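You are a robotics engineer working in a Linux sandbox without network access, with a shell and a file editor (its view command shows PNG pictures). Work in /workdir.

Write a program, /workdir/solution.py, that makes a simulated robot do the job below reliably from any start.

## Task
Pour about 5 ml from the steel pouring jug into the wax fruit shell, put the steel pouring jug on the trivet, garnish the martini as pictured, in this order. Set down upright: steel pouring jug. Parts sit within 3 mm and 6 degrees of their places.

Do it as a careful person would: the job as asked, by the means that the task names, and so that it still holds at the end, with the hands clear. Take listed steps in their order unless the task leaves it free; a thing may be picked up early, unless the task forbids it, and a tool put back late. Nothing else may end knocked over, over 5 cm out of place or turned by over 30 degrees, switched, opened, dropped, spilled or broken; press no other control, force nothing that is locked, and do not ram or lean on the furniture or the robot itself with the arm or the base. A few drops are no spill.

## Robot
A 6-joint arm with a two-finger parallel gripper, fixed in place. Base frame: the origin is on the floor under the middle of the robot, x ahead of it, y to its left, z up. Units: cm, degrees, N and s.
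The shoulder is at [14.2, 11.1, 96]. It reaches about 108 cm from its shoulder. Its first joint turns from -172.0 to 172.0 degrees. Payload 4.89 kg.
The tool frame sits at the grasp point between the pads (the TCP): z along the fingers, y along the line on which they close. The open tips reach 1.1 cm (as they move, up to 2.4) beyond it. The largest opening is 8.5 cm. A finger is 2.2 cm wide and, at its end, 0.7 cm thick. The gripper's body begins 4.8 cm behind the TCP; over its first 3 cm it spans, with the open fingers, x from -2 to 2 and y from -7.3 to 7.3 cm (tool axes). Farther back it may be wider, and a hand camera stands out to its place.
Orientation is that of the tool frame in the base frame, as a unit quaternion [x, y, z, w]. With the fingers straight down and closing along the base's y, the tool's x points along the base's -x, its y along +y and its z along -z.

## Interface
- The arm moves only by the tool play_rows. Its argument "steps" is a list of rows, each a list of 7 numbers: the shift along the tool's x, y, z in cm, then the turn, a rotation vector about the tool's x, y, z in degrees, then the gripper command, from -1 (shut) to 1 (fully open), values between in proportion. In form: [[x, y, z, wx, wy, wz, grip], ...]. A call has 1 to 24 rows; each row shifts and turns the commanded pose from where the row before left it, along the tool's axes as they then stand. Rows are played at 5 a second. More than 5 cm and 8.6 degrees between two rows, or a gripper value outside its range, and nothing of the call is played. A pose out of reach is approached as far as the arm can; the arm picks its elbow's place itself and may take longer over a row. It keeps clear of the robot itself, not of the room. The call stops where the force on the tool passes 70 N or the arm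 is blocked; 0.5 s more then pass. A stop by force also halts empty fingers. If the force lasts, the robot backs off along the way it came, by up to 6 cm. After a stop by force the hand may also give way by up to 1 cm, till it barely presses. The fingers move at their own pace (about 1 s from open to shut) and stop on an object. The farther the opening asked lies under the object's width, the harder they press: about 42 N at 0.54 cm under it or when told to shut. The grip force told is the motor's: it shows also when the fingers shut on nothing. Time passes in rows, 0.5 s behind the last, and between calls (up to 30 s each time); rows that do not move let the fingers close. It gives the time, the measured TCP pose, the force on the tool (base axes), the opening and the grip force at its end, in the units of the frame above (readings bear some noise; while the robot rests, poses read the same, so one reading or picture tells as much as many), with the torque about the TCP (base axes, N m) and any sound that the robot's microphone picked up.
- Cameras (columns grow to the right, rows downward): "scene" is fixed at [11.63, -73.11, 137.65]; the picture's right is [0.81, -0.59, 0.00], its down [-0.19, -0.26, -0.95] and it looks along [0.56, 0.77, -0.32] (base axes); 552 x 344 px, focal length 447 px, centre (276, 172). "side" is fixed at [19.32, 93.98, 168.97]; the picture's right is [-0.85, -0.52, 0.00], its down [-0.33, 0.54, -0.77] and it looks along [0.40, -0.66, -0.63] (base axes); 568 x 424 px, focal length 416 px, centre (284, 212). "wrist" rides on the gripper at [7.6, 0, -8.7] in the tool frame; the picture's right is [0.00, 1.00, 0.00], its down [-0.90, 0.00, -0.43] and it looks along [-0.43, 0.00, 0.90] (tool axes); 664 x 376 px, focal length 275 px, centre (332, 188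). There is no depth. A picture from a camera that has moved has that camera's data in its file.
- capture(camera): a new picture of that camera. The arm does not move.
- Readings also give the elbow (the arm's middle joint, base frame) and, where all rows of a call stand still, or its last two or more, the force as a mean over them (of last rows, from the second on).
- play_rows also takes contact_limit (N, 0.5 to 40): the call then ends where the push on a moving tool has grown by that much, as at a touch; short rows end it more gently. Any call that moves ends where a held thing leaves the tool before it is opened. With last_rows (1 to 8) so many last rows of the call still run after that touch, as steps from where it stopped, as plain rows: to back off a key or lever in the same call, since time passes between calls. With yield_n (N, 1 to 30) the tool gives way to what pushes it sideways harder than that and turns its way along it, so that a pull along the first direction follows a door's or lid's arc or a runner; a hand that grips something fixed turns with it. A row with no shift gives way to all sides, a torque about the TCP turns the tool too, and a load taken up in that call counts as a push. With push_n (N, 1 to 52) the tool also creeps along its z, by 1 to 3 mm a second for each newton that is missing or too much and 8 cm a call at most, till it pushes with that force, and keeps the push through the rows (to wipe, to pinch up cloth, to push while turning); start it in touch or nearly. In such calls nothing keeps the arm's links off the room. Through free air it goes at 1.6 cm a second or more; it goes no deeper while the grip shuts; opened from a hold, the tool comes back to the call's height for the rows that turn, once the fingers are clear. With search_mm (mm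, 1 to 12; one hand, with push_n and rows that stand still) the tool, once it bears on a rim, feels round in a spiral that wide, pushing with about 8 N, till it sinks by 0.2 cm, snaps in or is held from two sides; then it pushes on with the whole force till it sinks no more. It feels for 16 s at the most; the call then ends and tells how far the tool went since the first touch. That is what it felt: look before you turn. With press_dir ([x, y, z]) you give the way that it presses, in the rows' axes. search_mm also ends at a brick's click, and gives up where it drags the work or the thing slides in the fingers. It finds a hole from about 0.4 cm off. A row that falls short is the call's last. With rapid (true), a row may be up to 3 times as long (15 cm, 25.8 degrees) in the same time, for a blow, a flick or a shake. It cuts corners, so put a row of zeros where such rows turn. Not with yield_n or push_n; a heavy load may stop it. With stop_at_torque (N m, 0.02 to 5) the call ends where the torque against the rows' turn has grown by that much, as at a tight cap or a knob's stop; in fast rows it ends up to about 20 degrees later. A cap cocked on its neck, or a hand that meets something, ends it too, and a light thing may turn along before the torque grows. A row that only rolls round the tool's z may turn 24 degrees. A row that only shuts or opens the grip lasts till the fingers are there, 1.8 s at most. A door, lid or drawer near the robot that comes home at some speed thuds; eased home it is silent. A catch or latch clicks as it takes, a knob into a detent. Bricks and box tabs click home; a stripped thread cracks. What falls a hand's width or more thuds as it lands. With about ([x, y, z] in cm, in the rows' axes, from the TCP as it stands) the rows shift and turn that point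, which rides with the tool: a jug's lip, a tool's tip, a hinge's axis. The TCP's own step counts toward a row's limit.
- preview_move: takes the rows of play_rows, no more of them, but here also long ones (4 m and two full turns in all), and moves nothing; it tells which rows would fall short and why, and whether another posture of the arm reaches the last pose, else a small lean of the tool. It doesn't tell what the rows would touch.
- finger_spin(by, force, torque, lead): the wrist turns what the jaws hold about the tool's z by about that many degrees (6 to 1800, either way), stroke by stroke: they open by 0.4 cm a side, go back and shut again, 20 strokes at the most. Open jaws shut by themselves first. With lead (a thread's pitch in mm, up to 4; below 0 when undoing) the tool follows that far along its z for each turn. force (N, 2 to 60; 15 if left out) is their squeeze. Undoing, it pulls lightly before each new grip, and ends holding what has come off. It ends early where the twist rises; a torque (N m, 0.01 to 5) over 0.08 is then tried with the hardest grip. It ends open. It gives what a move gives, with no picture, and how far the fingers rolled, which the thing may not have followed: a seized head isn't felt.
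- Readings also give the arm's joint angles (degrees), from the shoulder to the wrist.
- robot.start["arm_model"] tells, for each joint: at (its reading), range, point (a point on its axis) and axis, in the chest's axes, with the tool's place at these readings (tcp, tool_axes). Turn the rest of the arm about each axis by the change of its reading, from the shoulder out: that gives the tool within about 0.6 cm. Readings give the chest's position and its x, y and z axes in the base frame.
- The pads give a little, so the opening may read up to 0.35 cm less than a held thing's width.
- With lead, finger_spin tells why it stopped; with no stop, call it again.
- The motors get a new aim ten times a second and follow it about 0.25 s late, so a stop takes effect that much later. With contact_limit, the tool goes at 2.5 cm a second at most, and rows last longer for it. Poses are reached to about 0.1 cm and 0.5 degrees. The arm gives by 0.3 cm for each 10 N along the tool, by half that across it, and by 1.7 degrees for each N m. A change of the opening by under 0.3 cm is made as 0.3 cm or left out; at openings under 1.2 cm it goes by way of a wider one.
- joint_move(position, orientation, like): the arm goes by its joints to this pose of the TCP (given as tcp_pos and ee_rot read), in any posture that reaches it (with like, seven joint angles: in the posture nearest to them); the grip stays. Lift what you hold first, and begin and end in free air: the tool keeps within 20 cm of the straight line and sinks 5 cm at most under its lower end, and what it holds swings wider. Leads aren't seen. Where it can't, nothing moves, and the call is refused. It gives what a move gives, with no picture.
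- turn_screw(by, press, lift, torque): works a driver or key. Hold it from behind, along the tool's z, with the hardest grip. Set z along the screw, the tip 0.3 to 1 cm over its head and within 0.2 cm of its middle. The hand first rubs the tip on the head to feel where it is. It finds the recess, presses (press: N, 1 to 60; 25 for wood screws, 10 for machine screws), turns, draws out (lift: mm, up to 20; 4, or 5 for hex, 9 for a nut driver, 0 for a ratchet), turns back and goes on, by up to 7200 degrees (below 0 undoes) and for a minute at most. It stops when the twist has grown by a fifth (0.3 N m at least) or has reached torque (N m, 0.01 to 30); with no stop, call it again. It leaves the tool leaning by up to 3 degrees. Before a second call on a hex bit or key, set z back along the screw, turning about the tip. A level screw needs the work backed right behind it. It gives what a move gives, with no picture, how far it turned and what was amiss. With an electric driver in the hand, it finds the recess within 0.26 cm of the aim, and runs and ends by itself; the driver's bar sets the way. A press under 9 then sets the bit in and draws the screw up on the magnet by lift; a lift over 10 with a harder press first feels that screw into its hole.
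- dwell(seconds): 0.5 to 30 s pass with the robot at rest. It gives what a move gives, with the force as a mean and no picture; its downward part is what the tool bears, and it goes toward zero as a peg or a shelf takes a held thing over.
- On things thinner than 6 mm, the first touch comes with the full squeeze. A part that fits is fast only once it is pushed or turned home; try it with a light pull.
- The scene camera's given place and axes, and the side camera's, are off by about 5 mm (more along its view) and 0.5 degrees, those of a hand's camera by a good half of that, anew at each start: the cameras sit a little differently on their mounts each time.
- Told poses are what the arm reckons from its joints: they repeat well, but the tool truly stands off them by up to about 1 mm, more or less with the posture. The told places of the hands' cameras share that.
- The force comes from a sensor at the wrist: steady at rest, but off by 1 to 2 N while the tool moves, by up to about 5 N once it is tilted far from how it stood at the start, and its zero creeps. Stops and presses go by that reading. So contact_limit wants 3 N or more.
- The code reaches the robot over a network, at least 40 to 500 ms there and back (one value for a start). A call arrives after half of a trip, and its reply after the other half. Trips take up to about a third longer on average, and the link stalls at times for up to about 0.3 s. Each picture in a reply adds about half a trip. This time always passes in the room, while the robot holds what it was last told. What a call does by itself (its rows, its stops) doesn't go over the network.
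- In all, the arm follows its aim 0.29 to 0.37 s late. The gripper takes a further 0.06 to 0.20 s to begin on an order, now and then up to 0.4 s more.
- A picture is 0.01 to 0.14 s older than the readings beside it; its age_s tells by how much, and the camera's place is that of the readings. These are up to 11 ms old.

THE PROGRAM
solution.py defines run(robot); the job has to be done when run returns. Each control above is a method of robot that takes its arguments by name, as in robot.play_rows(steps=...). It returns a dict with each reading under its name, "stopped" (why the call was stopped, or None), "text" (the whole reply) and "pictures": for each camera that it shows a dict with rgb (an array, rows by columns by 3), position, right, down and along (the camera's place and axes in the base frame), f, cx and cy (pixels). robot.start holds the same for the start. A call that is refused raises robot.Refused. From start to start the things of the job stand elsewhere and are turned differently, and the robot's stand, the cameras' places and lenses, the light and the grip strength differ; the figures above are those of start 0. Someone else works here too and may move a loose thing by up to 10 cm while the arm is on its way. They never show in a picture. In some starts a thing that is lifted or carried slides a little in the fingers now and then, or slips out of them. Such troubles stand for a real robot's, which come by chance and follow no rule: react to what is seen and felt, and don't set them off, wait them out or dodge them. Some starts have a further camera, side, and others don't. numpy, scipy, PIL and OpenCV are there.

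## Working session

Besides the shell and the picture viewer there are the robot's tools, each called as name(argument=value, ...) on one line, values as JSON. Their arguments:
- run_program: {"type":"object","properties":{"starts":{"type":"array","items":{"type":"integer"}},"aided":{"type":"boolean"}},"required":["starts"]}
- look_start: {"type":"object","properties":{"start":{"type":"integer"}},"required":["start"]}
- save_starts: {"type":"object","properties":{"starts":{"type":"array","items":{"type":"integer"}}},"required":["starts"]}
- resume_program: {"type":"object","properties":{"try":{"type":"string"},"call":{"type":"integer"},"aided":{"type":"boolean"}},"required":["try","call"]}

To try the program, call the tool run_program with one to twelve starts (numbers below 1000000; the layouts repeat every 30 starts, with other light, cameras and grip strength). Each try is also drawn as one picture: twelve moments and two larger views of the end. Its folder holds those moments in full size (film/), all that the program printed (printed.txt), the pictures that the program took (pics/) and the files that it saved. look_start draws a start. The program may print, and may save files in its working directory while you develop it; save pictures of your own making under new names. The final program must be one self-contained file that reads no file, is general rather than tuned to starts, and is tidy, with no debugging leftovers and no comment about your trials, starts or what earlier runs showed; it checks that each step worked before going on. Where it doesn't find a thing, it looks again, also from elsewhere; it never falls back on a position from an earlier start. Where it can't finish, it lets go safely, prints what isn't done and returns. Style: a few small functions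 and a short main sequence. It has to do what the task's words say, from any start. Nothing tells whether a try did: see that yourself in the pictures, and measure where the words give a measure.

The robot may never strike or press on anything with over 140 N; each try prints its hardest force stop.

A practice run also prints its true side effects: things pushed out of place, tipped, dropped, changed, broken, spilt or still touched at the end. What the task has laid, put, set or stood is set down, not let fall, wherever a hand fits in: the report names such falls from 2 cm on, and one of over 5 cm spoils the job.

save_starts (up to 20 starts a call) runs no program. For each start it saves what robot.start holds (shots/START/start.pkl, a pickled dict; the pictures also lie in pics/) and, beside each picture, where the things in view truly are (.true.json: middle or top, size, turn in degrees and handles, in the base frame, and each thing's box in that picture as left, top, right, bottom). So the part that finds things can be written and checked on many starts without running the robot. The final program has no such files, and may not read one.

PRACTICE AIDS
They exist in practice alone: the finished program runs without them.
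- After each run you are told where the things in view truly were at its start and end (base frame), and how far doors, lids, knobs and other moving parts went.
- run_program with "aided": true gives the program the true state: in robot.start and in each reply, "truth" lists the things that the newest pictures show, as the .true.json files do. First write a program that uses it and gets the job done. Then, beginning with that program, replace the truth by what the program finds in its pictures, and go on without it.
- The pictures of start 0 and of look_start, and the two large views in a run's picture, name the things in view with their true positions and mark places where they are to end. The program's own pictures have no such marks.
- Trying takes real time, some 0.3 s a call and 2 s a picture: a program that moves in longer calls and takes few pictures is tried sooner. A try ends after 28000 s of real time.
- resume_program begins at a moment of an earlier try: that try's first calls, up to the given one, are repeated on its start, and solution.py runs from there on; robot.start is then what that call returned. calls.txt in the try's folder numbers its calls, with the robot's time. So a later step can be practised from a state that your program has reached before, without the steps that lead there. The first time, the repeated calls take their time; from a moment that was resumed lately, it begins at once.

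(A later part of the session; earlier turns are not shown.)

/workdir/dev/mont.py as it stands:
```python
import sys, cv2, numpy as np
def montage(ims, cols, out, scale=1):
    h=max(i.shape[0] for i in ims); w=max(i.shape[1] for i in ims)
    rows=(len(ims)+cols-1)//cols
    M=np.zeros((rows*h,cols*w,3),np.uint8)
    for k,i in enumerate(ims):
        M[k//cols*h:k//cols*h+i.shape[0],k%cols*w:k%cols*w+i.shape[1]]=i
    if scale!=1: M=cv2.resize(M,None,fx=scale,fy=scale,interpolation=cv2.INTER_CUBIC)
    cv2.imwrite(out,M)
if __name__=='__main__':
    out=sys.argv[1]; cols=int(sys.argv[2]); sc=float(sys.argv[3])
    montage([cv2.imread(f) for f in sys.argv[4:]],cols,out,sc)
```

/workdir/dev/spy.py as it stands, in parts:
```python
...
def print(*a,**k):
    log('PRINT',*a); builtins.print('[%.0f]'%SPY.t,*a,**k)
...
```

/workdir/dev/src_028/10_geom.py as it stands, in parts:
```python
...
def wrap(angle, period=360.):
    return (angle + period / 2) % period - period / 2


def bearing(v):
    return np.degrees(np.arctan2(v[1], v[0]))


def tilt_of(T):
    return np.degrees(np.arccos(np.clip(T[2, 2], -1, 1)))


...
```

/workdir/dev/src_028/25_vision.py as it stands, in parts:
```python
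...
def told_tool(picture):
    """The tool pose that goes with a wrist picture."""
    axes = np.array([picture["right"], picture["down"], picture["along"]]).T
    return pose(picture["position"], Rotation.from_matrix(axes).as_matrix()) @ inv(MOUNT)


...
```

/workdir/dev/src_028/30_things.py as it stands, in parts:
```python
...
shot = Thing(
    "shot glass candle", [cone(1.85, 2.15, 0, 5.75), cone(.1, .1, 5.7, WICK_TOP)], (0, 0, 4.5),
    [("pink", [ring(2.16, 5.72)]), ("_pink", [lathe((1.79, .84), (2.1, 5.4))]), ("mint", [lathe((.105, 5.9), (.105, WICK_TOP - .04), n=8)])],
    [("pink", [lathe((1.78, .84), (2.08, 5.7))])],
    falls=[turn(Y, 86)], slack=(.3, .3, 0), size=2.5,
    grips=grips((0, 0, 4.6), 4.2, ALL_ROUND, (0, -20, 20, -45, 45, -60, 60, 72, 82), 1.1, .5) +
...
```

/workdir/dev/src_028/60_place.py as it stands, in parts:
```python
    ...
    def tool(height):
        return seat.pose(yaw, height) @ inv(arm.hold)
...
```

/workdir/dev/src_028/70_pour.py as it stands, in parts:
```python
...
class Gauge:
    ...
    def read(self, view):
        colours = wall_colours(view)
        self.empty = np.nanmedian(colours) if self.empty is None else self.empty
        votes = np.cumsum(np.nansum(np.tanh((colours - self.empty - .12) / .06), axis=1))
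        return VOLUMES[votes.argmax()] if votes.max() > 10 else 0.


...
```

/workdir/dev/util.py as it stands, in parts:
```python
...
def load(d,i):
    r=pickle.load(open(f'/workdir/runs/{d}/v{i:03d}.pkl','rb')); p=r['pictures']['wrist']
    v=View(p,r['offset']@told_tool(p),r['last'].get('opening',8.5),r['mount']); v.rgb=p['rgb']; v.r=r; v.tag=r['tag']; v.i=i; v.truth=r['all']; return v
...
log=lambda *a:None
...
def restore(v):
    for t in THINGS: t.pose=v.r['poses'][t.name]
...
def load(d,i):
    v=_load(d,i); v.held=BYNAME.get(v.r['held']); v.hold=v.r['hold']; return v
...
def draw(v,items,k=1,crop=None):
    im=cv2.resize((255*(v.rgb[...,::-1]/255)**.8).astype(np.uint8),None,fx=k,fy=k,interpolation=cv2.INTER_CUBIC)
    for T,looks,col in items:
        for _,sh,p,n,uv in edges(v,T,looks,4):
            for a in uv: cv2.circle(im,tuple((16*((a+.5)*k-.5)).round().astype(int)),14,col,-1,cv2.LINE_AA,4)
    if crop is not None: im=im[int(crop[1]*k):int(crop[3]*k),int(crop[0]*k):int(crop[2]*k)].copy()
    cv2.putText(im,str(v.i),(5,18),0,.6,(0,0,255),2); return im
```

```bash
cd /workdir && ls -d dev/src_*; grep -n -A3 "held_looks=\[JUG" dev/src_025/30_things.py 2>/dev/null| cut -c1-220; for s in 81 84; do sed -n '21,38p' runs/028_start$s/log.txt | cut -c1-200; done; sed -n 29,166p runs/028_start44/log.txt | cut -c1-170
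```

```text
dev/src_017
dev/src_019
dev/src_021
dev/src_022
dev/src_023
dev/src_025
dev/src_026
dev/src_028
121:    held_looks=[JUG_RIM, ("yellow", [ring(4.95, .9)])], yaws=range(0, 360, 6), play=(.15, .05, .1, 1, 1.5, 2), size=6,
122-    grips=[grip for side in (1, -1) for grip in grips(apply(turn(Z, side * 133), (5.1, 0, 13.8)), .6, [side * 223], [30], 1.9)])
123-shell = Thing(
124-    "wax fruit shell", [cone(1.7, 2.2, 0, 2.1)], (0, 0, 2),
 235 v25 c64 STEP pour
 248 v28 c70 inspect trivet 0.92 [-0.13 -0.2  -0.  ] 0.00
 259 v31 c76 inspect wax fruit shell 0.58 [-0.08 -0.16  0.  ] 0.00
 272 v34 c82 inspect steel pouring jug 0.67 [ 0.02 -0.    0.  ] 0.00
 288 v37 c89 refit steel pouring jug 0.47 [-0.23 -0.1  -0.   -0.    0.   -0.92] 3
 298 v37 c92 PRINT the fingers missed the steel pouring jug
 308 v40 c98 inspect trivet 0.78 [-0.04  0.03  0.  ] 0.00
 321 v43 c104 inspect wax fruit shell 0.75 [-0.01  0.03  0.  ] 0.00
 331 v46 c110 inspect steel pouring jug 0.64 [-0.27 -0.03  0.  ] 0.00
 340 v48 c115 refit steel pouring jug 0.43 [-0.23 -0.18  0.   -0.   -0.   -1.06] 2
 348 v48 c118 PRINT the fingers missed the steel pouring jug
 359 v51 c124 inspect trivet 0.82 [-0.02 -0.05 -0.  ] 0.00
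 372 v54 c130 inspect wax fruit shell 0.79 [0.03 0.   0.  ] 0.00
 382 v57 c136 inspect steel pouring jug 0.64 [-0.26  0.12 -0.  ] 0.00
 391 v59 c141 refit steel pouring jug 0.48 [-0.2  -0.21 -0.   -0.    0.   -1.49] 2
 400 v59 c144 PRINT the fingers missed the steel pouring jug
 400 v59 c144 STEP park_jug
 409 v62 c150 inspect steel pouring jug 0.65 [-0.34 -0.07  0.  ] 0.00
 249 v28 c69 inspect striped wax straw 0.50 [-0.14  0.08  0.  ] 0.29
 249 v28 c69 STEP calibrate
 257 v31 c75 inspect serving board 0.50 [0.05 0.06 0.  ] 0.00
 283 v37 c88 calibrated 0.53 [ 0.13  0.16 -0.21 -0.09 -0.23 -0.05]
 283 v37 c88 STEP pour
 294 v40 c94 inspect trivet 0.91 [ 0.2  -0.05 -0.  ] 0.00
 303 v43 c100 inspect wax fruit shell 0.71 [0.05 0.07 0.  ] 0.00
 312 v46 c106 inspect steel pouring jug 0.66 [ 0.05 -0.    0.  ] 0.00
 323 v49 c113 refit steel pouring jug 0.62 [ 0.03 -0.05  0.    0.   -0.   -0.  ] 3
 332 v49 c116 PRINT the fingers missed the steel pouring jug
 342 v52 c122 inspect trivet 0.73 [-0.01  0.07  0.  ] 0.00
 352 v55 c128 inspect wax fruit shell 0.70 [ 0.03 -0.01  0.  ] 0.00
 360 v58 c134 inspect steel pouring jug 0.67 [-0.04  0.04 -0.  ] 0.00
 371 v61 c141 refit steel pouring jug 0.62 [ 0.04 -0.02  0.   -0.   -0.    0.14] 3
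 377 v61 c143 gripped steel pouring jug [-0.03  0.07 -0.01  0.05  0.14  0.2 ] 0.89 34.50 [ 2.4 -1.1  2. ]
 379 v61 c144 lifted 0.89 34.40 [ 0.8 -0.5 -4.4]
 380 v62 c145 hold steel pouring jug 0.31 [-0.03 -0.03 -0.01  0.13 -0.66  1.3 ] 0.47 [-0.34 -0.07  0.33 -0.21 -0.25  1.09]
 393 v63 c149 hold steel pouring jug 0.47 [-0.01  0.02 -0.03  0.69  0.55 -0.67]
 379 v49 c113 STEP pour
 391 v52 c119 inspect trivet 0.87 [ 0.34 -0.05 -0.  ] 0.00
 399 v55 c125 inspect wax fruit shell 0.59 [ 0.1  -0.04  0.  ] 0.00
 407 v58 c131 inspect steel pouring jug 0.60 [ 0.11 -0.01  0.  ] 0.00
 418 v61 c138 refit steel pouring jug 0.48 [-0.01 -0.06 -0.   -0.   -0.   -0.91] 3
 424 v61 c140 gripped steel pouring jug [ 0.05  0.04 -0.02  0.23 -0.08  0.2 ] 0.88 20.70 [-0.4  2.3  3.5]
 426 v61 c141 lifted 0.88 20.50 [-0.8  1.3 -1.2]
 426 v62 c142 hold steel pouring jug 0.23 [ 0.02 -0.01  0.03  0.46 -0.14  0.16] 0.48 [-0.19 -0.04  0.03 -0.63  1.15  1.29]
 433 v63 c145 hold steel pouring jug 0.66 [ 0.12 -0.21 -0.18 -1.01  0.42  1.56]
 440 v64 c148 lip 0.37 [-0.5   0.22 -0.09] 0.02
 443 v65 c150 lip 0.33 [-0.04  0.01 -0.  ] -0.09
 447 v66 c152 lip 0.28 [-0.03 -0.03  0.02] -0.07
 447 v66 c152 nod 79.00 0.00
 451 v67 c154 lip 0.31 [-0.09 -0.08  0.04] 0.17
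 451 v67 c154 nod 79.40 0.00
 455 v68 c156 lip 0.31 [ 0.02  0.04 -0.02] 0.26
 455 v68 c156 nod 79.80 0.00
 459 v69 c158 lip 0.29 [-0.06 -0.04  0.02] -0.06
 459 v69 c158 nod 80.20 0.00
 463 v70 c160 lip 0.28 [ 0.03  0.01 -0.01] -0.04
 463 v70 c160 nod 80.60 0.00
 468 v71 c162 lip 0.29 [-0.04 -0.    0.  ] -0.05
 468 v71 c162 nod 81.00 0.00
 472 v72 c164 lip 0.27 [ 0.    0.01 -0.  ] -0.04
 472 v72 c164 nod 81.40 0.00
 476 v73 c166 lip 0.26 [ 0.41  0.29 -0.19] 0.44
 485 v73 c168 PRINT the steel pouring jug has slid in the fingers
 485 v74 c169 hold steel pouring jug 0.35 [-0.2   0.    0.06 -0.48  2.42 -1.6 ] 0.56 [-0.62  0.04 -0.13 -0.77  7.78 -0.71]
 512 v77 c181 inspect trivet 0.83 [-0.02  0.09 -0.  ] 0.00
 520 v80 c187 inspect wax fruit shell 0.67 [0.03 0.04 0.  ] 0.00
 529 v83 c193 inspect steel pouring jug 0.64 [-0.13  0.29 -0.13] 0.00
 538 v86 c200 refit steel pouring jug 0.49 [ 0.01 -0.11 -0.   -0.   -0.   -0.58] 3
 544 v86 c202 gripped steel pouring jug [ 0.01  0.   -0.04  0.19  0.13  0.02] 0.88 20.60 [-0.2  3.1  5.4]
 545 v86 c203 lifted 0.88 21.40 [-1.   1.  -1.3]
 546 v87 c204 hold steel pouring jug 0.22 [ 0.03 -0.01  0.04  0.07 -0.84  0.77] 0.52 [-0.22  0.03  0.01 -0.13  0.27  1.36]
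 552 v88 c207 hold steel pouring jug 0.55 [ 0.13 -0.12 -0.13 -1.02  1.21  1.92]
 559 v89 c210 lip 0.39 [-0.66  0.08 -0.04] 0.03
 562 v90 c212 lip 0.36 [-0.02  0.02 -0.01] 0.06
 566 v91 c214 lip 0.32 [ 0.02  0.01 -0.01] 0.08
 566 v91 c214 nod 79.00 0.00
 570 v92 c216 lip 0.34 [-0.01  0.01 -0.  ] 0.06
 570 v92 c216 nod 79.40 0.00
 573 v93 c218 lip 0.33 [-0.02  0.   -0.  ] 0.07
 573 v93 c218 nod 79.80 0.00
 577 v94 c220 lip 0.35 [-0.02 -0.    0.  ] 0.10
 577 v94 c220 nod 80.20 0.00
 581 v95 c222 lip 0.35 [-0.    0.01 -0.  ] 0.11
 581 v95 c222 nod 80.60 0.00
 585 v96 c224 lip 0.31 [ 0.01  0.   -0.  ] 0.13
 585 v96 c224 nod 81.00 0.00
 588 v97 c226 lip 0.31 [-0.02  0.01 -0.  ] 0.11
 588 v97 c226 nod 81.40 0.00
 592 v98 c228 lip 0.26 [ 0.02  0.   -0.  ] -0.00
 601 v98 c230 PRINT the steel pouring jug has slid in the fingers
 601 v99 c231 hold steel pouring jug 0.57 [-0.47  0.08 -0.07  0.62  4.76 -2.88]
 628 v102 c243 inspect trivet 0.84 [-0.02 -0.01  0.  ] 0.00
 636 v105 c249 inspect wax fruit shell 0.57 [-0.01 -0.02 -0.  ] 0.00
 644 v108 c255 inspect steel pouring jug 0.63 [-0.42  0.35 -0.18] 0.00
 652 v111 c262 refit steel pouring jug 0.51 [ 0.02 -0.11 -0.   -0.   -0.   -0.53] 3
 658 v111 c264 gripped steel pouring jug [ 0.01  0.02 -0.03  0.25 -0.21  0.13] 0.92 20.70 [0.  2.1 5.3]
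 660 v111 c265 lifted 0.88 20.40 [-0.9  0.9 -1.2]
 661 v112 c266 hold steel pouring jug 0.49 [-0.06 -0.16 -0.02 -1.63  0.45  1.99]
 667 v113 c269 hold steel pouring jug 0.52 [ 0.1  -0.02 -0.17  1.07  0.28  0.03]
 675 v114 c272 lip 0.34 [-0.24  0.15 -0.05] -0.06
 678 v115 c274 lip 0.32 [-0.03 -0.02  0.01] 0.06
 682 v116 c276 lip 0.34 [-0.03 -0.02  0.01] 0.06
 682 v116 c276 nod 79.00 0.00
 686 v117 c278 lip 0.34 [-0.04 -0.01  0.01] 0.11
 686 v117 c278 nod 79.40 0.00
 690 v118 c280 lip 0.28 [ 0.07  0.05 -0.03] 0.07
 690 v118 c280 nod 79.80 0.00
 694 v119 c282 lip 0.33 [-0.03 -0.01  0.  ] 0.05
 694 v119 c282 nod 80.20 0.00
 699 v120 c284 lip 0.32 [ 0.02  0.02 -0.01] 0.04
 699 v120 c284 nod 80.60 0.00
 703 v121 c286 lip 0.33 [-0.02 -0.01  0.  ] 0.04
 703 v121 c286 nod 81.00 0.00
 707 v122 c288 lip 0.33 [ 0.02  0.02 -0.01] 0.02
 707 v122 c288 nod 81.40 0.00
 711 v123 c290 lip 0.32 [ 0.02  0.01 -0.01] -0.00
 711 v123 c290 nod 81.80 0.00
 714 v124 c292 lip 0.33 [-0.01 -0.01  0.  ] 0.02
 714 v124 c292 nod 82.20 0.00
 718 v125 c294 lip 0.30 [-0.02 -0.01  0.01] 0.04
 718 v125 c294 nod 82.60 0.00
 722 v126 c296 lip 0.30 [ 0.02  0.01 -0.01] 0.05
 722 v126 c296 nod 83.00 0.00
 726 v127 c298 lip 0.29 [-0.01 -0.    0.  ] 0.05
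 726 v127 c298 nod 83.40 0.00
 730 v128 c300 lip 0.29 [ 0.01  0.01 -0.01] 0.03
 730 v128 c300 nod 83.80 0.00
 734 v129 c302 lip 0.31 [-0.01 -0.    0.  ] 0.04
 734 v129 c302 nod 84.20 0.00
 738 v130 c304 lip 0.29 [-0.03 -0.01  0.01] 0.10
 738 v130 c304 nod 84.60 0.00
 742 v131 c306 lip 0.29 [ 0.04  0.02 -0.02] 0.04
 742 v131 c306 nod 85.00 0.00
 746 v132 c308 lip 0.30 [-0.    0.01 -0.  ] 0.04
 746 v132 c308 nod 85.40 0.00
 749 v133 c310 lip 0.29 [ 0.32  0.21 -0.15] 0.36
 749 v133 c310 nod 85.80 0.00
 753 v134 c312 lip 0.33 [-0.01 -0.    0.  ] 0.12
 753 v134 c312 nod 86.20 0.47
 757 v135 c314 lip 0.32 [ 0.08  0.06 -0.04] 0.14
 757 v135 c314 nod 86.26 1.44
 761 v136 c316 lip 0.35 [ 0.02  0.02 -0.01] 0.03
 761 v136 c316 nod 86.28 1.44
 765 v137 c318 lip 0.37 [ 0.    0.01 -0.01] -0.06
 765 v137 c318 nod 86.36 2.76
 768 v138 c320 lip 0.38 [ 0.06  0.04 -0.02] -0.10
 768 v138 c320 nod 86.33 3.46
 772 v139 c322 lip 0.36 [-0.04 -0.01  0.01] -0.02
 772 v139 c322 nod 86.37 4.30
 777 v140 c324 lip 0.36 [ 0.03  0.02 -0.01] -0.20
 777 v140 c324 nod 86.40 4.74
 777 v141 c325 lip 0.40 [-0.01 -0.01  0.01] -0.10
 786 v141 c327 STEP park_jug
 787 v142 c328 hold steel pouring jug 0.21 [-0.19 -0.07  0.15  0.3  -1.59 -1.36] 0.51 [-0.24 -0.06  0.87  0.33  6.25 -0.28]
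 799 v144 c334 hold steel pouring jug 0.43 [ 0.05 -0.23 -0.13 -0.03  1.79 -0.74] 0.61 [-0.01 -0.37 -0.04 -1.39  3.48 -1.34]
 799 v144 c334 refit trivet 0.75 [ 0.04  0.05 -0.   -0.   -0.    0.  ] 2
 801 v144 c335 steered [-0.03 -0.01 -0.05]
 802 v144 c336 steered [-0.02 -0.01  0.02]
 807 v144 c337 lowered steel pouring jug [0. 0.] left -0.01 [0.02 0.02] [-0.1  0.8 -0.5]
 821 v147 c345 inspect steel pouring jug 0.10 [-2.58  0.38 -0.01] 0.00
 830 v150 c351 sweep steel pouring jug [  0.3   85.45 -42.81 105.5 ] [  0.22  90.97 -34.05 105.5 ]
 841 v153 c357 sweep steel pouring jug [  0.24  79.83 -43.39 105.5 ] [  0.19  79.23 -43.4  105.5 ]
 853 v156 c363 sweep steel pouring jug [  0.18  93.08 -39.89 105.5 ] [  0.17  93.27 -47.87 105.5 ]
 864 v159 c369 sweep steel pouring jug [  0.68  87.89 -58.26 105.5 ] [  0.16  78.99 -37.73 107.3 ]
 874 v162 c375 inspect steel pouring jug 0.16 [-0.51  2.16  0.  ] 0.00
 883 v165 c381 sweep steel pouring jug [  0.21  83.86 -28.12 107.3 ] [  0.2   91.09 -41.45 105.5 ]
 893 v168 c387 sweep steel pouring jug [  0.26  77.95 -29.56 107.3 ] [  0.22  43.2  -26.82 105.5 ]
 901 v171 c393 sweep steel pouring jug [  0.15  46.29   3.   105.5 ] [  0.13  49.63 -21.59 105.5 ]
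 911 v174 c399 sweep steel pouring jug [  0.23  45.71   3.28 105.5 ] [  0.16  45.84  20.01 105.5 ]
 924 v177 c405 sweep steel pouring jug [  0.15  62.7   19.18 107.3 ] [  0.14  50.51  19.01 105.5 ]
 934 v180 c411 sweep steel pouring jug [  0.12  76.52  49.45 105.5 ] [  0.11  42.44  47.14 105.5 ]
 944 v183 c417 sweep steel pouring jug [  0.26  54.18  89.62 105.5 ] [  0.15  75.87  85.79 105.5 ]
 944 v183 c417 PRINT the steel pouring jug was not found
 958 v186 c424 inspect steel pouring jug 0.19 [-2.64 -0.07 -0.01] 0.00
```

```bash
cd /workdir && sed -n 1,12p runs/028_start81/calls.txt | cut -c1-200; sed -n 86,93p runs/028_start81/calls.txt | cut -c1-400; sed -n 40,80p dev/util.py
```

```text
1 2.1 s play_rows
2 2.6 s capture
3 4.9 s play_rows
4 5.3 s capture
5 8.1 s play_rows
6 8.6 s capture
7 11.4 s play_rows
8 11.8 s capture
9 15.3 s play_rows
10 15.7 s capture
11 18.8 s play_rows
12 19.3 s capture
86 285.0 s play_rows
87 285.6 s capture
88 287.7 s play_rows
89 288.7 s capture
90 293.6 s play_rows
91 295.1 s play_rows
92 297.8 s play_rows
93 301.2 s play_rows
    im=(255*(im/255)**.8).astype(np.uint8)
    if dots:
      for _,sh,p,n,uv in edges(v,T,looks):
        o,cl=edge_offsets(v,sh,n,uv,2)
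        for a,b,g in zip(uv,o,cl):
            cv2.circle(im,tuple((16*(M[:,:2]@a+M[:,2])).round().astype(int)),20,(0,255,0) if g>.4 and abs(b)<1 else (0,0,255),-1,cv2.LINE_AA,4)
    return im
def report(looks,T,V):
    for sh,ps in looks:
        A=[];b=[];w=[]
        for v in V:
            for _,s,p,n,uv in edges(v,T,[(sh,ps)]):
                o,cl=edge_offsets(v,s,n,uv,2.5); J=np.einsum('nk,nkj->nj',n,motion(lambda D:v.project(apply(T@D,p)))[...,:3])
                z=apply(inv(v.camera),apply(T,p))[:,2]
                A.append(np.c_[J,275/z]);b.append(o);w.append(cl)
        if not A: continue
        A,b,w=map(np.concatenate,(A,b,w)); x=np.zeros(4)
        for s in (2,1,.7,.5,.5):
            W=w/(1+((b-A@x)/s)**2)**2; x=np.linalg.solve(A.T*W@A+np.eye(4),A.T@(W*b))
        print('   ',sh,'at',ps[0].mean(0).round(2),'shift',x[:3],'grow %.3f'%x[3],'support %.2f'%np.mean(w*(abs(b-A@x)<1)),'rms %.2f'%np.sqrt(np.sum(W*(b-A@x)**2)/W.sum()))
def rounded(a,b,r,z,c=(0,0)):
    p=ring(r,z,n=24); return p+np.sign(p*[1,1,0]+[1e-6,1e-6,0])*[a-r,b-r,0]+[*c,0]
def fitmodel(make,par,sets,slack,reaches=(6,5,4,3,3,2,2,2),pr=.3,fixed=()):
    """make(**par)->looks; sets: list of [T,views]; optimises par and poses (pieces keep vertex identity)"""
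    names=[k for k in par if k not in fixed]; par=dict(par); p0=dict(par); T0=[s[0] for s in sets]
    for reach in reaches:
        L=make(**par); Ld=[make(**{**par,k:par[k]+.01}) for k in names]
        A=[];b=[];w=[]; n=len(names)+6*len(sets)
        for si,(T,V) in enumerate(sets):
            for v in V:
                for li,(sh,ps) in enumerate(L):
                    E=[e for e in edges(v,T,L) if e[0]==li]
                    if not E: continue
                    p,nr,uv=E[0][2:]
                    allp=np.vstack(ps); D=cdist(p,allp); idx=np.argsort(D,1)[:,:2]; wd=1/(np.take_along_axis(D,idx,1)+1e-6); wd/=wd.sum(1,keepdims=True)
                    J=np.zeros((len(p),n))
                    for j,l2 in enumerate(Ld):
                        dp=((np.vstack(l2[li][1])-allp)[idx]*wd[...,None]).sum(1)
                        J[:,j]=np.sum(nr*(v.project(apply(T,p+dp))-uv),1)*100
                    J[:,len(names)+6*si:len(names)+6*si+6]=np.einsum('nk,nkj->nj',nr,motion(lambda D:v.project(apply(T@D,p))))
                    o,cl=edge_offsets(v,sh,nr,uv,reach); A.append(J);b.append(o);w.append(cl)
```

```bash
cd /workdir && grep -n -A14 "def truepose" dev/util.py; grep -n -A10 "^def load(" dev/util.py; grep -n -A16 "^def draw" dev/util.py; python - <<'EOF'
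import pickle
r=pickle.load(open('runs/028_start44/v144.pkl','rb'))
print(r['all']['steel pouring jug'])
EOF
```

```text
111:def truepose(v,th):
112-    t=v.truth[th.name]; P=pose(t['centre'])@turn(Z,t['yaw'])@shift(z=-t['size'][2]/2)
113-    return P@shift(2.15) if th is jug else P@turn(Z,90) if th is lime else P
114-def draw(v,items,k=1,crop=None):
115-    im=cv2.resize((255*(v.rgb[...,::-1]/255)**.8).astype(np.uint8),None,fx=k,fy=k,interpolation=cv2.INTER_CUBIC)
116-    for T,looks,col in items:
117-        for _,sh,p,n,uv in edges(v,T,looks,4):
118-            for a in uv: cv2.circle(im,tuple((16*((a+.5)*k-.5)).round().astype(int)),14,col,-1,cv2.LINE_AA,4)
119-    if crop is not None: im=im[int(crop[1]*k):int(crop[3]*k),int(crop[0]*k):int(crop[2]*k)].copy()
120-    cv2.putText(im,str(v.i),(5,18),0,.6,(0,0,255),2); return im
95:def load(d,i):
96-    r=pickle.load(open(f'/workdir/runs/{d}/v{i:03d}.pkl','rb')); p=r['pictures']['wrist']
97-    v=View(p,r['offset']@told_tool(p),r['last'].get('opening',8.5),r['mount']); v.rgb=p['rgb']; v.r=r; v.tag=r['tag']; v.i=i; v.truth=r['all']; return v
98-def loadall(d,pre=''):
99-    out=[]
100-    for f in sorted(glob.glob(f'/workdir/runs/{d}/v*.pkl')):
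101-        r=pickle.load(open(f,'rb'))
102-        if 'wrist' in r['pictures'] and r['tag'].startswith(pre): out.append(load(d,int(f[-7:-4])))
103-    return out
104-log=lambda *a:None
105-BYNAME={t.name:t for t in THINGS}
--
109:def load(d,i):
110-    v=_load(d,i); v.held=BYNAME.get(v.r['held']); v.hold=v.r['hold']; return v
111-def truepose(v,th):
112-    t=v.truth[th.name]; P=pose(t['centre'])@turn(Z,t['yaw'])@shift(z=-t['size'][2]/2)
113-    return P@shift(2.15) if th is jug else P@turn(Z,90) if th is lime else P
114-def draw(v,items,k=1,crop=None):
115-    im=cv2.resize((255*(v.rgb[...,::-1]/255)**.8).astype(np.uint8),None,fx=k,fy=k,interpolation=cv2.INTER_CUBIC)
116-    for T,looks,col in items:
117-        for _,sh,p,n,uv in edges(v,T,looks,4):
118-            for a in uv: cv2.circle(im,tuple((16*((a+.5)*k-.5)).round().astype(int)),14,col,-1,cv2.LINE_AA,4)
119-    if crop is not None: im=im[int(crop[1]*k):int(crop[3]*k),int(crop[0]*k):int(crop[2]*k)].copy()
114:def draw(v,items,k=1,crop=None):
115-    im=cv2.resize((255*(v.rgb[...,::-1]/255)**.8).astype(np.uint8),None,fx=k,fy=k,interpolation=cv2.INTER_CUBIC)
116-    for T,looks,col in items:
117-        for _,sh,p,n,uv in edges(v,T,looks,4):
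118-            for a in uv: cv2.circle(im,tuple((16*((a+.5)*k-.5)).round().astype(int)),14,col,-1,cv2.LINE_AA,4)
119-    if crop is not None: im=im[int(crop[1]*k):int(crop[3]*k),int(crop[0]*k):int(crop[2]*k)].copy()
120-    cv2.putText(im,str(v.i),(5,18),0,.6,(0,0,255),2); return im
{'name': 'steel pouring jug', 'centre': [79.2, -34.6, 102.2], 'size': [14.8, 10.4, 15.5], 'yaw': 15.0, 'tilt': 4, 'foot_top_z': [93.9, 110.5], 'handles': [[72.2, -36.6, 104.1]]}
```

View /workdir/runs/028_start44/film.png

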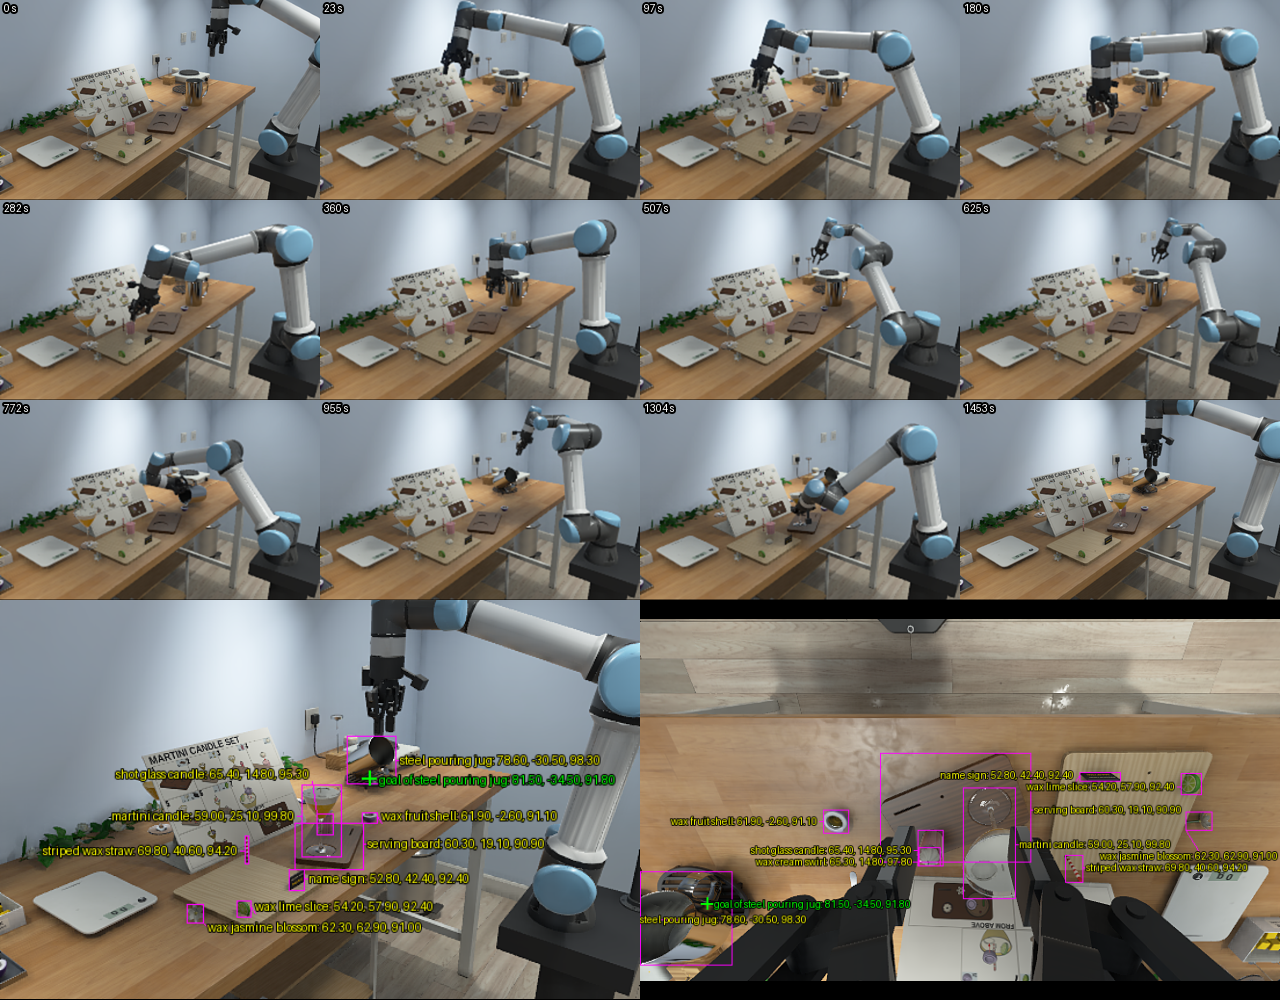

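```bash
cd /workdir && for d in runs/025_start* runs/028_start{44,64,71,84}; do echo $d $(grep -m1 "gripped steel" $d/log.txt | awk -F']' '{print $2}' | cut -c1-12) lip $(grep " lip " $d/log.txt | awk '{print $5}' | sort | sed -n '1p;$p' | tr '\n' ' ') nods $(grep " nod " $d/log.txt | awk '{if($6>0.3 && !f){f=$5} ; l=$5; v=$6; n++} END {print n, f, l, v}') $(grep "hold steel" $d/log.txt | sed -n 3p | cut -d' ' -f7- | cut -c1-140); done; grep -E " nod | lip |hold steel|PRINT" runs/025_start44/log.txt | cut -c1-130 | head -90
```

```text
runs/025_start30 0.64 24.40 lip 0.61 0.84 nods 24 84.90 85.17 5.08 pouring jug 0.78 [-0.16 -0.12 -0.04 0.26 2.52 -0.82]
runs/025_start31 0.67 25.00 lip 0.44 0.67 nods 24 84.90 85.19 4.63 pouring jug 0.65 [-0.12 -0.14 0.08 -1.09 3.39 0.75]
runs/025_start32 0.68 42.70 lip 0.51 0.67 nods 24 84.30 84.74 4.97 pouring jug 0.58 [-0.18 -0.09 -0.2 0.27 2.34 -1.94]
runs/025_start33 0.67 32.40 lip 0.51 0.73 nods 21 82.70 83.22 4.86 pouring jug 0.71 [-0.02 0.14 0.21 -0.09 2.46 0.44]
runs/025_start35 0.65 41.10 lip 0.23 0.77 nods 33 83.50 83.93 4.97 pouring jug 0.31 [-0.3 -0.04 -0.04 0.28 1.66 2.03] 0.68 [-0.11 0.08 -0.12 -0.6 11.35 1.17]
runs/025_start37 0.67 32.90 lip 0.39 0.66 nods 21 83.90 84.12 5.31 pouring jug 0.68 [-0.04 -0.08 0.02 -0.15 3.53 -0.16]
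runs/025_start38 0.68 40.20 lip 0.59 0.65 nods 24 84.30 84.73 4.86 pouring jug 0.59 [-0.1 -0.02 -0.03 -0.02 2.63 -0.45]
runs/025_start39 0.64 41.70 lip 0.58 0.71 nods 17 82.10 82.35 4.74 pouring jug 0.69 [-0.07 0.07 0.06 0.03 1.21 0.1 ]
runs/025_start40 0.62 22.70 lip 0.56 0.74 nods 21 83.10 83.62 5.20 pouring jug 0.56 [-0.15 -0.05 0.04 0.45 1.91 -0.76] 0.74 [-0.41 -0.09 0.01 0.19 2.97 -1.13]
runs/025_start43 0.68 23.70 lip 0.32 0.51 nods 30 87.10 87.41 5.08 pouring jug 0.42 [-0. -0.01 0.03 -0.33 3.45 1.69] 0.64 [-0.06 -0.01 0.18 -0.74 5.19 1.19]
runs/025_start44 0.63 21.20 lip 0.26 0.60 nods 186 87.50 86.10 2.03 pouring jug 0.23 [ 0.1 -0.08 0.13 -1.71 -0.15 2.53]
runs/025_start45 0.68 37.70 lip 0.60 0.76 nods 24 82.30 83.08 4.97 pouring jug 0.76 [-0.07 -0.11 -0.08 -0.09 2.41 -1.05] 0.80 [-0.19 -0.06 -0.07 -0.28 3.16 -0.46]
runs/028_start44 0.88 20.70 lip 0.26 0.40 nods 39 86.20 86.40 4.74 pouring jug 0.35 [-0.2 0. 0.06 -0.48 2.42 -1.6 ] 0.56 [-0.62 0.04 -0.13 -0.77 7.78 -0.71]
runs/028_start64 0.87 25.20 lip 0.36 0.53 nods 24 85.00 85.38 5.31 pouring jug 0.47 [-0.1 -0.02 0.13 0.11 3.97 -0.77] 0.54 [-0.38 -0.04 0.44 0.16 6.46 -1.26]
runs/028_start71 0.88 36.30 lip 0.54 0.61 nods 19 83.60 83.84 4.74 pouring jug 0.67 [-0.06 -0.1 -0.07 0.19 1.27 -0.93]
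runs/028_start84 0.89 34.50 lip 0.39 0.54 nods 20 83.60 83.91 4.63 pouring jug 0.42 [ 0.01 -0.05 0.09 -1.47 4.74 1.89] 0.48 [-0.01 -0.02 0.05 -0.03 6.39 0.35]
 285 v62 c129 hold steel pouring jug 0.55 [ 0.02 -0.06 -0.03  1.27  0.45  0.29]
 290 v63 c132 hold steel pouring jug 0.67 [-0.12 -0.14 -0.13 -0.24  0.85 -0.61]
 297 v64 c135 lip 0.54 [-0.26  0.09 -0.09] 0.03
 300 v65 c137 lip 0.56 [-0.01  0.07 -0.04] -0.09
 303 v66 c139 lip 0.58 [ 0.04  0.03 -0.01] -0.09
 303 v66 c139 nod 78.50 0.00
 306 v67 c141 lip 0.58 [ 0.01  0.01 -0.  ] -0.09
 306 v67 c141 nod 78.90 0.00
 310 v68 c143 lip 0.59 [ 0.02  0.01 -0.  ] -0.09
 310 v68 c143 nod 79.30 0.00
 313 v69 c145 lip 0.58 [ 0.    0.01 -0.  ] -0.08
 313 v69 c145 nod 79.70 0.00
 316 v70 c147 lip 0.57 [-0.02 -0.   -0.  ] -0.10
 316 v70 c147 nod 80.10 0.00
 320 v71 c149 lip 0.56 [ 0.01  0.01 -0.01] -0.10
 320 v71 c149 nod 80.50 0.00
 323 v72 c151 lip 0.56 [ 0.03  0.01 -0.  ] -0.09
 323 v72 c151 nod 80.90 0.00
 326 v73 c153 lip 0.56 [-0.06 -0.02 -0.  ] -0.11
 326 v73 c153 nod 81.30 0.00
 330 v74 c155 lip 0.54 [ 0.04  0.03 -0.01] -0.10
 330 v74 c155 nod 81.70 0.00
 333 v75 c157 lip 0.58 [-0.01  0.01 -0.01] -0.12
 333 v75 c157 nod 82.10 0.00
 337 v76 c159 lip 0.53 [-0.  0. -0.] -0.10
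 337 v76 c159 nod 82.50 0.00
 340 v77 c161 lip 0.55 [-0.06 -0.01 -0.  ] -0.14
 340 v77 c161 nod 82.90 0.00
 343 v78 c163 lip 0.54 [ 0.03  0.01 -0.  ] -0.14
 343 v78 c163 nod 83.30 0.00
 347 v79 c165 lip 0.55 [ 0.    0.02 -0.01] -0.14
 347 v79 c165 nod 83.70 0.00
 350 v80 c167 lip 0.54 [-0.04 -0.01 -0.  ] -0.16
 350 v80 c167 nod 84.10 0.00
 354 v81 c169 lip 0.56 [ 0.05  0.03 -0.01] -0.18
 354 v81 c169 nod 84.50 0.00
 357 v82 c171 lip 0.54 [-0.01  0.   -0.  ] -0.16
 357 v82 c171 nod 84.90 0.00
 360 v83 c173 lip 0.53 [-0.03 -0.01 -0.  ] -0.18
 360 v83 c173 nod 85.30 0.00
 364 v84 c175 lip 0.52 [ 0.02  0.02 -0.01] -0.17
 364 v84 c175 nod 85.70 0.00
 367 v85 c177 lip 0.46 [-0.04 -0.02  0.  ] -0.17
 367 v85 c177 nod 86.10 0.00
 370 v86 c179 lip 0.48 [ 0.01  0.01 -0.01] -0.19
 370 v86 c179 nod 86.50 0.00
 374 v87 c181 lip 0.44 [-0.03 -0.01  0.  ] -0.17
 374 v87 c181 nod 86.90 0.00
 377 v88 c183 lip 0.42 [ 0.01  0.03 -0.02] 0.01
 377 v88 c183 nod 87.30 0.16
 380 v89 c185 lip 0.40 [-0.   -0.01  0.01] -0.13
 380 v89 c185 nod 87.50 0.34
 384 v90 c187 lip 0.35 [-0.  0. -0.] -0.08
 384 v90 c187 nod 87.70 1.29
 387 v91 c189 lip 0.33 [ 0.01  0.01 -0.  ] -0.10
 387 v91 c189 nod 87.72 1.44
 390 v92 c191 lip 0.32 [ 0.01  0.01 -0.01] -0.05
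 390 v92 c191 nod 87.80 1.29
 394 v93 c193 lip 0.28 [-0.02 -0.01  0.  ] -0.05
 394 v93 c193 nod 87.88 1.60
 397 v94 c195 lip 0.35 [ 0.01  0.02 -0.01] -0.11
 397 v94 c195 nod 87.95 2.30
 401 v95 c197 lip 0.33 [-0.02 -0.01  0.  ] -0.12
 401 v95 c197 nod 87.99 2.39
 404 v96 c199 lip 0.34 [-0.03 -0.01 -0.  ] -0.13
 404 v96 c199 nod 88.07 2.30
 407 v97 c201 lip 0.31 [-0.01 -0.01  0.  ] -0.07
 407 v97 c201 nod 88.15 2.21
 411 v98 c203 lip 0.30 [ 0.  0. -0.] -0.04
 411 v98 c203 nod 88.23 2.03
 414 v99 c205 lip 0.30 [ 0.01  0.03 -0.02] -0.00
 414 v99 c205 nod 88.31 2.12
 417 v100 c207 lip 0.29 [ 0.02  0.01 -0.  ] -0.08
 417 v100 c207 nod 88.39 2.03
 421 v101 c209 lip 0.27 [-0.02 -0.02  0.01] -0.05
 421 v101 c209 nod 88.47 1.94
 424 v102 c211 lip 0.27 [-0.01  0.   -0.  ] -0.04
 424 v102 c211 nod 88.55 1.85
 428 v103 c213 lip 0.28 [ 0.    0.01 -0.01] -0.05
 428 v103 c213 nod 88.63 1.94
 431 v104 c215 lip 0.28 [ 0.    0.01 -0.  ] -0.00
 431 v104 c215 nod 88.71 1.44
 434 v105 c217 lip 0.27 [ 0.    0.01 -0.  ] 0.04
 434 v105 c217 nod 88.79 1.77
 438 v106 c219 lip 0.35 [ 0.26  0.27 -0.16] 0.25
 438 v106 c219 nod 88.87 2.21
 441 v107 c221 lip 0.40 [ 0.05  0.05 -0.03] 0.12
 441 v107 c221 nod 88.94 2.12
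 444 v108 c223 lip 0.41 [-0.01  0.01 -0.01] 0.04
 444 v108 c223 nod 89.02 2.21
```

```bash
cd /workdir && cat > dev/t20.py <<'EOF'
from util import *
import re
for d in sys.argv[1:]:
    nods={int(m[1]):(float(m[2]),float(m[3])) for m in re.finditer(r'v(\d+) c\d+ nod (\S+) (\S+)',open(f'runs/{d}/log.txt').read())}
    print(d); s=''
    for i in sorted(nods)[:100]:
        r=pickle.load(open(f'runs/{d}/v{i:03d}.pkl','rb')); t=r['all']['steel pouring jug']; T=r['offset']@told_tool(r['pictures']['wrist'])@r['hold']
        s+='%.1f/%d/%+.0f/%.1f '%(nods[i][0],t['tilt'],wrap(t['yaw']-bearing(T[:3,2])),nods[i][1])
    print(s)
EOF
python dev/t20.py 025_start44 025_start43 025_start40 028_start44; grep -E "PRINT|STEP|hold steel" runs/025_start44/log.txt | cut -c1-150
```

```text
025_start44
78.5/74/+51/0.0 78.9/74/+51/0.0 79.3/74/+52/0.0 79.7/75/+52/0.0 80.1/75/+53/0.0 80.5/75/+54/0.0 80.9/76/+54/0.0 81.3/76/+54/0.0 81.7/76/+55/0.0 82.1/77/+56/0.0 82.5/77/+56/0.0 82.9/77/+57/0.0 83.3/77/+56/0.0 83.7/78/+57/0.0 84.1/78/+57/0.0 84.5/78/+58/0.0 84.9/78/+59/0.0 85.3/79/+59/0.0 85.7/79/+59/0.0 86.1/79/+60/0.0 86.5/79/+60/0.0 86.9/79/+60/0.0 87.3/80/+60/0.2 87.5/80/+60/0.3 87.7/80/+60/1.3 87.7/80/+60/1.4 87.8/79/+58/1.3 87.9/79/+58/1.6 88.0/79/+58/2.3 88.0/79/+58/2.4 88.1/79/+57/2.3 88.2/79/+57/2.2 88.2/79/+56/2.0 88.3/79/+56/2.1 88.4/78/+54/2.0 88.5/78/+54/1.9 88.5/78/+53/1.9 88.6/78/+53/1.9 88.7/78/+52/1.4 88.8/78/+52/1.8 88.9/77/+50/2.2 88.9/77/+50/2.1 89.0/77/+49/2.2 89.1/76/+48/2.1 89.2/76/+48/1.9 89.3/76/+47/2.1 89.3/76/+47/2.3 89.4/77/+48/2.2 89.5/76/+47/2.3 89.6/77/+48/2.3 89.7/76/+47/2.2 89.7/77/+47/2.2 89.8/77/+48/2.5 89.9/77/+48/2.3 90.0/77/+47/2.1 90.1/77/+47/2.2 90.1/77/+47/2.2 90.2/77/+48/2.3 90.3/77/+48/2.3 90.4/77/+47/2.3 90.5/78/+48/2.4 90.5/77/+47/2.4 90.6/78/+48/2.5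 90.7/78/+47/2.4 90.8/78/+47/2.5 90.9/78/+47/2.4 90.9/78/+47/2.5 91.0/78/+47/2.4 91.1/78/+47/2.5 91.2/78/+47/2.5 91.3/78/+47/2.5 91.3/78/+48/2.5 91.4/78/+47/2.4 91.5/78/+47/2.4 91.6/79/+47/2.6 91.7/78/+46/2.5 91.7/79/+47/2.6 91.8/79/+47/2.5 91.9/79/+47/2.5 92.0/79/+48/2.4 78.5/73/+53/2.6 78.7/73/+53/2.6 78.9/73/+53/2.6 79.1/74/+53/2.6 79.3/74/+53/2.5 79.5/74/+54/2.6 79.7/74/+54/2.5 79.9/74/+54/2.5 80.1/74/+54/2.5 80.3/74/+54/2.4 80.5/75/+55/2.4 80.7/75/+55/2.4 80.9/75/+54/2.4 81.1/75/+55/2.4 81.3/75/+55/2.4 81.5/75/+55/2.4 81.7/76/+55/2.4 81.9/76/+55/2.5 82.1/76/+55/2.4 82.3/76/+56/2.4 
025_start43
78.5/73/+50/0.0 78.9/73/+50/0.0 79.3/74/+51/0.0 79.7/74/+51/0.0 80.1/74/+51/0.0 80.5/74/+51/0.0 80.9/75/+53/0.0 81.3/75/+53/0.0 81.7/75/+53/0.0 82.1/76/+54/0.0 82.5/76/+55/0.0 82.9/76/+55/0.0 83.3/77/+56/0.0 83.7/77/+56/0.0 84.1/77/+57/0.0 84.5/78/+58/0.0 84.9/78/+58/0.0 85.3/78/+59/0.0 85.7/79/+60/0.0 86.1/79/+60/0.0 86.5/80/+61/0.0 86.9/80/+61/0.2 87.1/80/+61/1.4 87.1/80/+62/2.1 87.1/80/+62/3.1 87.1/80/+62/3.1 87.2/80/+61/3.5 87.3/80/+62/4.2 87.3/80/+62/4.3 87.4/80/+62/5.1 
025_start40
78.5/74/+52/0.0 78.9/74/+52/0.0 79.3/75/+53/0.0 79.7/75/+54/0.0 80.1/75/+54/0.0 80.5/75/+54/0.0 80.9/76/+55/0.0 81.3/76/+56/0.0 81.7/77/+56/0.0 82.1/77/+57/0.0 82.5/77/+58/0.0 82.9/78/+58/0.1 83.1/78/+59/0.3 83.3/78/+59/1.7 83.3/78/+59/2.2 83.3/78/+58/3.1 83.3/78/+59/3.8 83.4/78/+60/4.2 83.5/78/+59/4.3 83.5/78/+59/4.4 83.6/78/+59/5.2 
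028_start44
79.0/74/+49/0.0 79.4/74/+50/0.0 79.8/74/+50/0.0 80.2/75/+51/0.0 80.6/75/+51/0.0 81.0/75/+51/0.0 81.4/76/+51/0.0 79.0/73/+48/0.0 79.4/74/+48/0.0 79.8/74/+49/0.0 80.2/74/+49/0.0 80.6/74/+49/0.0 81.0/75/+50/0.0 81.4/76/+51/0.0 79.0/73/+45/0.0 79.4/74/+46/0.0 79.8/74/+46/0.0 80.2/74/+46/0.0 80.6/74/+47/0.0 81.0/75/+47/0.0 81.4/75/+48/0.0 81.8/76/+48/0.0 82.2/76/+49/0.0 82.6/77/+50/0.0 83.0/77/+50/0.0 83.4/77/+51/0.0 83.8/78/+52/0.0 84.2/78/+52/0.0 84.6/78/+53/0.0 85.0/79/+54/0.0 85.4/79/+54/0.0 85.8/79/+55/0.0 86.2/80/+55/0.5 86.3/80/+55/1.4 86.3/80/+55/1.4 86.4/80/+55/2.8 86.3/80/+55/3.5 86.4/80/+56/4.3 86.4/80/+55/4.7 
   0 v0 c0 STEP survey
 215 v40 c81 STEP calibrate
 246 v49 c100 STEP pour
 285 v62 c129 hold steel pouring jug 0.55 [ 0.02 -0.06 -0.03  1.27  0.45  0.29]
 290 v63 c132 hold steel pouring jug 0.67 [-0.12 -0.14 -0.13 -0.24  0.85 -0.61]
 579 v145 c299 PRINT the pour was cut short
 579 v146 c300 hold steel pouring jug 0.23 [ 0.1  -0.08  0.13 -1.71 -0.15  2.53]
 629 v159 c334 hold steel pouring jug 0.43 [ 0.04 -0.   -0.03  1.37 -0.04  0.19] 0.60 [ 0.18 -0.16  0.09 -0.4  -0.95  1.32]
 633 v160 c337 hold steel pouring jug 0.62 [-0.15 -0.08 -0.21  0.52  2.29 -0.32]
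 877 v229 c478 PRINT the pour was cut short
 878 v230 c479 hold steel pouring jug 0.04 [-0.   -0.    0.   -0.2  -0.23 -0.56] 0.42 [-0.41 -0.05  0.81  0.36 14.84  0.52]
 925 v243 c513 hold steel pouring jug 0.65 [ 0.07 -0.15 -0.18  0.39  0.8   1.26]
 928 v244 c516 hold steel pouring jug 0.63 [-0.01 -0.07 -0.04 -0.05  0.66 -0.42]
1080 v286 c603 PRINT the steel pouring jug has slid in the fingers
1080 v287 c604 hold steel pouring jug 0.15 [-0.04 -0.01 -0.05 -0.24  1.97  1.51] 0.33 [-0.45 -0.01 -0.84 -0.27 -9.78 -0.83]
1093 v287 c609 STEP park_jug
1114 v294 c626 hold steel pouring jug 0.61 [-0.05 -0.13 -0.11  0.9   0.83  0.28]
1126 v297 c633 hold steel pouring jug 0.64 [ 0.01 -0.14  0.03 -0.06  0.52 -1.08]
1142 v300 c644 STEP stand_up shot glass candle
1142 v300 c644 STEP clear_away
1142 v300 c644 PRINT Not done: standing up the shot glass candle, standing up the wax cream swirl, placing the martini candle, placing the shot glass 
```

```bash
cd /workdir && grep -n "STEP" runs/028_start64/log.txt | head; awk '$1>=575 && $1<=800' runs/028_start64/log.txt | cut -c1-190; grep -E "shell" runs/028_start64/log.txt | head -20 | cut -c1-160
```

```text
1:   0 v0 c0 STEP survey
18: 192 v16 c45 STEP calibrate
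21: 232 v25 c64 STEP pour
94: 512 v88 c211 STEP park_jug
104: 545 v95 c230 STEP survey_garnish
107: 579 v102 c251 STEP stand_up shot glass candle
168:1222 v252 c707 STEP stand_up wax cream swirl
169:1222 v252 c707 STEP assemble martini candle
209:1384 v274 c784 STEP assemble shot glass candle
270:2105 v422 c1254 STEP assemble wax cream swirl
 579 v102 c251 inspect martini candle 0.59 [-0.1  -0.07  0.16] 87.25
 579 v102 c251 STEP stand_up shot glass candle
 588 v105 c257 inspect shot glass candle 0.52 [ 0.05 -0.05  0.52] 98.43
 588 v105 c257 plan shot glass candle 2.11 [   0.97    0.     -3.86   90.      0.   -155.88] [ 4.05 60.  ]
 597 v108 c264 refit shot glass candle 0.39 [-0.06 -0.18  0.05 -1.93  0.79  0.  ] 3
 602 v108 c266 gripped shot glass candle [-0.01  0.   -0.06  0.24 -0.17 -0.01] 4.12 24.30 [-0.7  2.7 -0.2]
 604 v108 c267 lifted 4.12 24.40 [-0.4  2.7 -1.7]
 620 v112 c277 lowered shot glass candle [0. 0.] left 1.71 [ 0.07 -0.05] [0.7 1.7 1.7]
 631 v115 c286 lowered shot glass candle [0. 0.] left 1.71 [-0.05 -0.04] [0.6 2.1 1.6]
 642 v118 c295 lowered shot glass candle [0.15 0.  ] left 1.70 [0.02 0.06] [0.3 2.3 1.4]
 654 v121 c304 lowered shot glass candle [0.08 0.13] left 1.71 [-0.04 -0.01] [0.6 2.  1.2]
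 667 v124 c313 lowered shot glass candle [-0.07  0.13] left 1.72 [-0.06 -0.04] [1.6 2.1 1.4]
 678 v127 c322 lowered shot glass candle [-0.15  0.  ] left 1.70 [-0.02 -0.05] [0.9 1.7 1.3]
 690 v130 c331 lowered shot glass candle [-0.08 -0.13] left 1.71 [ 0.03 -0.1 ] [1.2 2.2 0.7]
 701 v133 c340 lowered shot glass candle [ 0.07 -0.13] left 1.70 [ 0.04 -0.02] [0.7 1.1 0.7]
 712 v136 c349 lowered shot glass candle [ 0.26 -0.15] left 1.71 [ 0.07 -0.02] [0.8 2.1 1. ]
 724 v139 c358 lowered shot glass candle [0.26 0.15] left 1.69 [-0.02  0.1 ] [0.5 2.3 0.8]
 735 v142 c367 lowered shot glass candle [0.  0.3] left 1.69 [-0.08  0.03] [1.6 2.4 0.8]
 747 v145 c376 lowered shot glass candle [-0.26  0.15] left 1.66 [-0.1  -0.12] [1.6 1.8 0.8]
 759 v148 c385 lowered shot glass candle [-0.26 -0.15] left 1.66 [-0.01 -0.08] [1.3 2.3 0.8]
 770 v151 c394 lowered shot glass candle [-0.  -0.3] left 1.68 [ 0.09 -0.06] [1.3 1.9 1. ]
 771 v151 c395 PRINT the shot glass candle does not go in
  32 v6 c17 sweep wax fruit shell [ 0.89 48.04 -2.05 92.  ]
 250 v31 c76 inspect wax fruit shell 0.47 [-0.12  0.01  0.  ] 0.00
 302 v40 c102 PRINT the wax fruit shell is not where it was
 345 v47 c122 inspect wax fruit shell 0.01 [-1.02  0.86 -0.  ] 0.00
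 352 v50 c128 sweep wax fruit shell [  0.72  46.28 -10.75  92.  ]
 362 v53 c134 inspect wax fruit shell 0.67 [-0.01  0.02  0.  ] 0.00
2109 v422 c1255 PRINT Not done: placing the wax cream swirl, placing the wax jasmine blossom, placing the name sign, placing the striped wax straw, placing the 
```

```bash
cd /workdir && cat > dev/t21.py <<'EOF'
from util import *
d='028_start64'
ims=[]
for i in (108,109,111,112):
    v=load(d,i); restore(v); t=v.truth[shot.name]
    T=v.tool@v.hold if v.held else shot.pose
    print(i,v.tag,t,T[:3,3],tilt_of(T), v.tool[:3,3], v.tool[:3,2])
    ims.append(draw(v,[(T,shot.side_looks,(0,255,0))]))
cv2.imwrite('dev/o.png',np.vstack([np.hstack(ims[:2]),np.hstack(ims[2:])]))
EOF
python dev/t21.py
```

```text
108 stand_up/transfer/pick/views_on_arrival {'name': 'shot glass candle', 'centre': [41.1, 30.2, 92.0], 'size': [4.3, 4.3, 8.4], 'yaw': -4.0, 'tilt': 86, 'foot_top_z': [89.3, 94.7]} [40.595 27.76  92.57 ] 98.43294798976243 [41.619 34.099 96.063] [-0.102 -0.614 -0.783]
109 stand_up/transfer/pick {'name': 'shot glass candle', 'centre': [41.0, 30.2, 94.6], 'size': [4.3, 4.3, 8.4], 'yaw': -4.0, 'tilt': 86, 'foot_top_z': [91.9, 97.3]} [40.827 27.808 95.062] 99.2130437227449 [41.342 31.766 95.452] [-0.091 -0.628 -0.773]
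111 stand_up/transfer/insert/line_up/views_on_arrival {'name': 'shot glass candle', 'centre': [44.3, -30.1, 94.7], 'size': [4.3, 4.3, 8.4], 'yaw': -23.0, 'tilt': 173, 'foot_top_z': [90.2, 99.3]} [ 44.25  -30.286  92.273] 0.0 [ 43.739 -31.17   96.151] [ 0.428  0.75  -0.503]
112 stand_up/transfer/insert/line_up/views_on_arrival {'name': 'shot glass candle', 'centre': [39.5, -26.3, 94.9], 'size': [4.3, 4.3, 8.4], 'yaw': -23.0, 'tilt': 173, 'foot_top_z': [90.3, 99.4]} [ 39.481 -26.473  92.391] 0.0 [ 38.96  -27.358  96.267] [ 0.432  0.749 -0.502]
```

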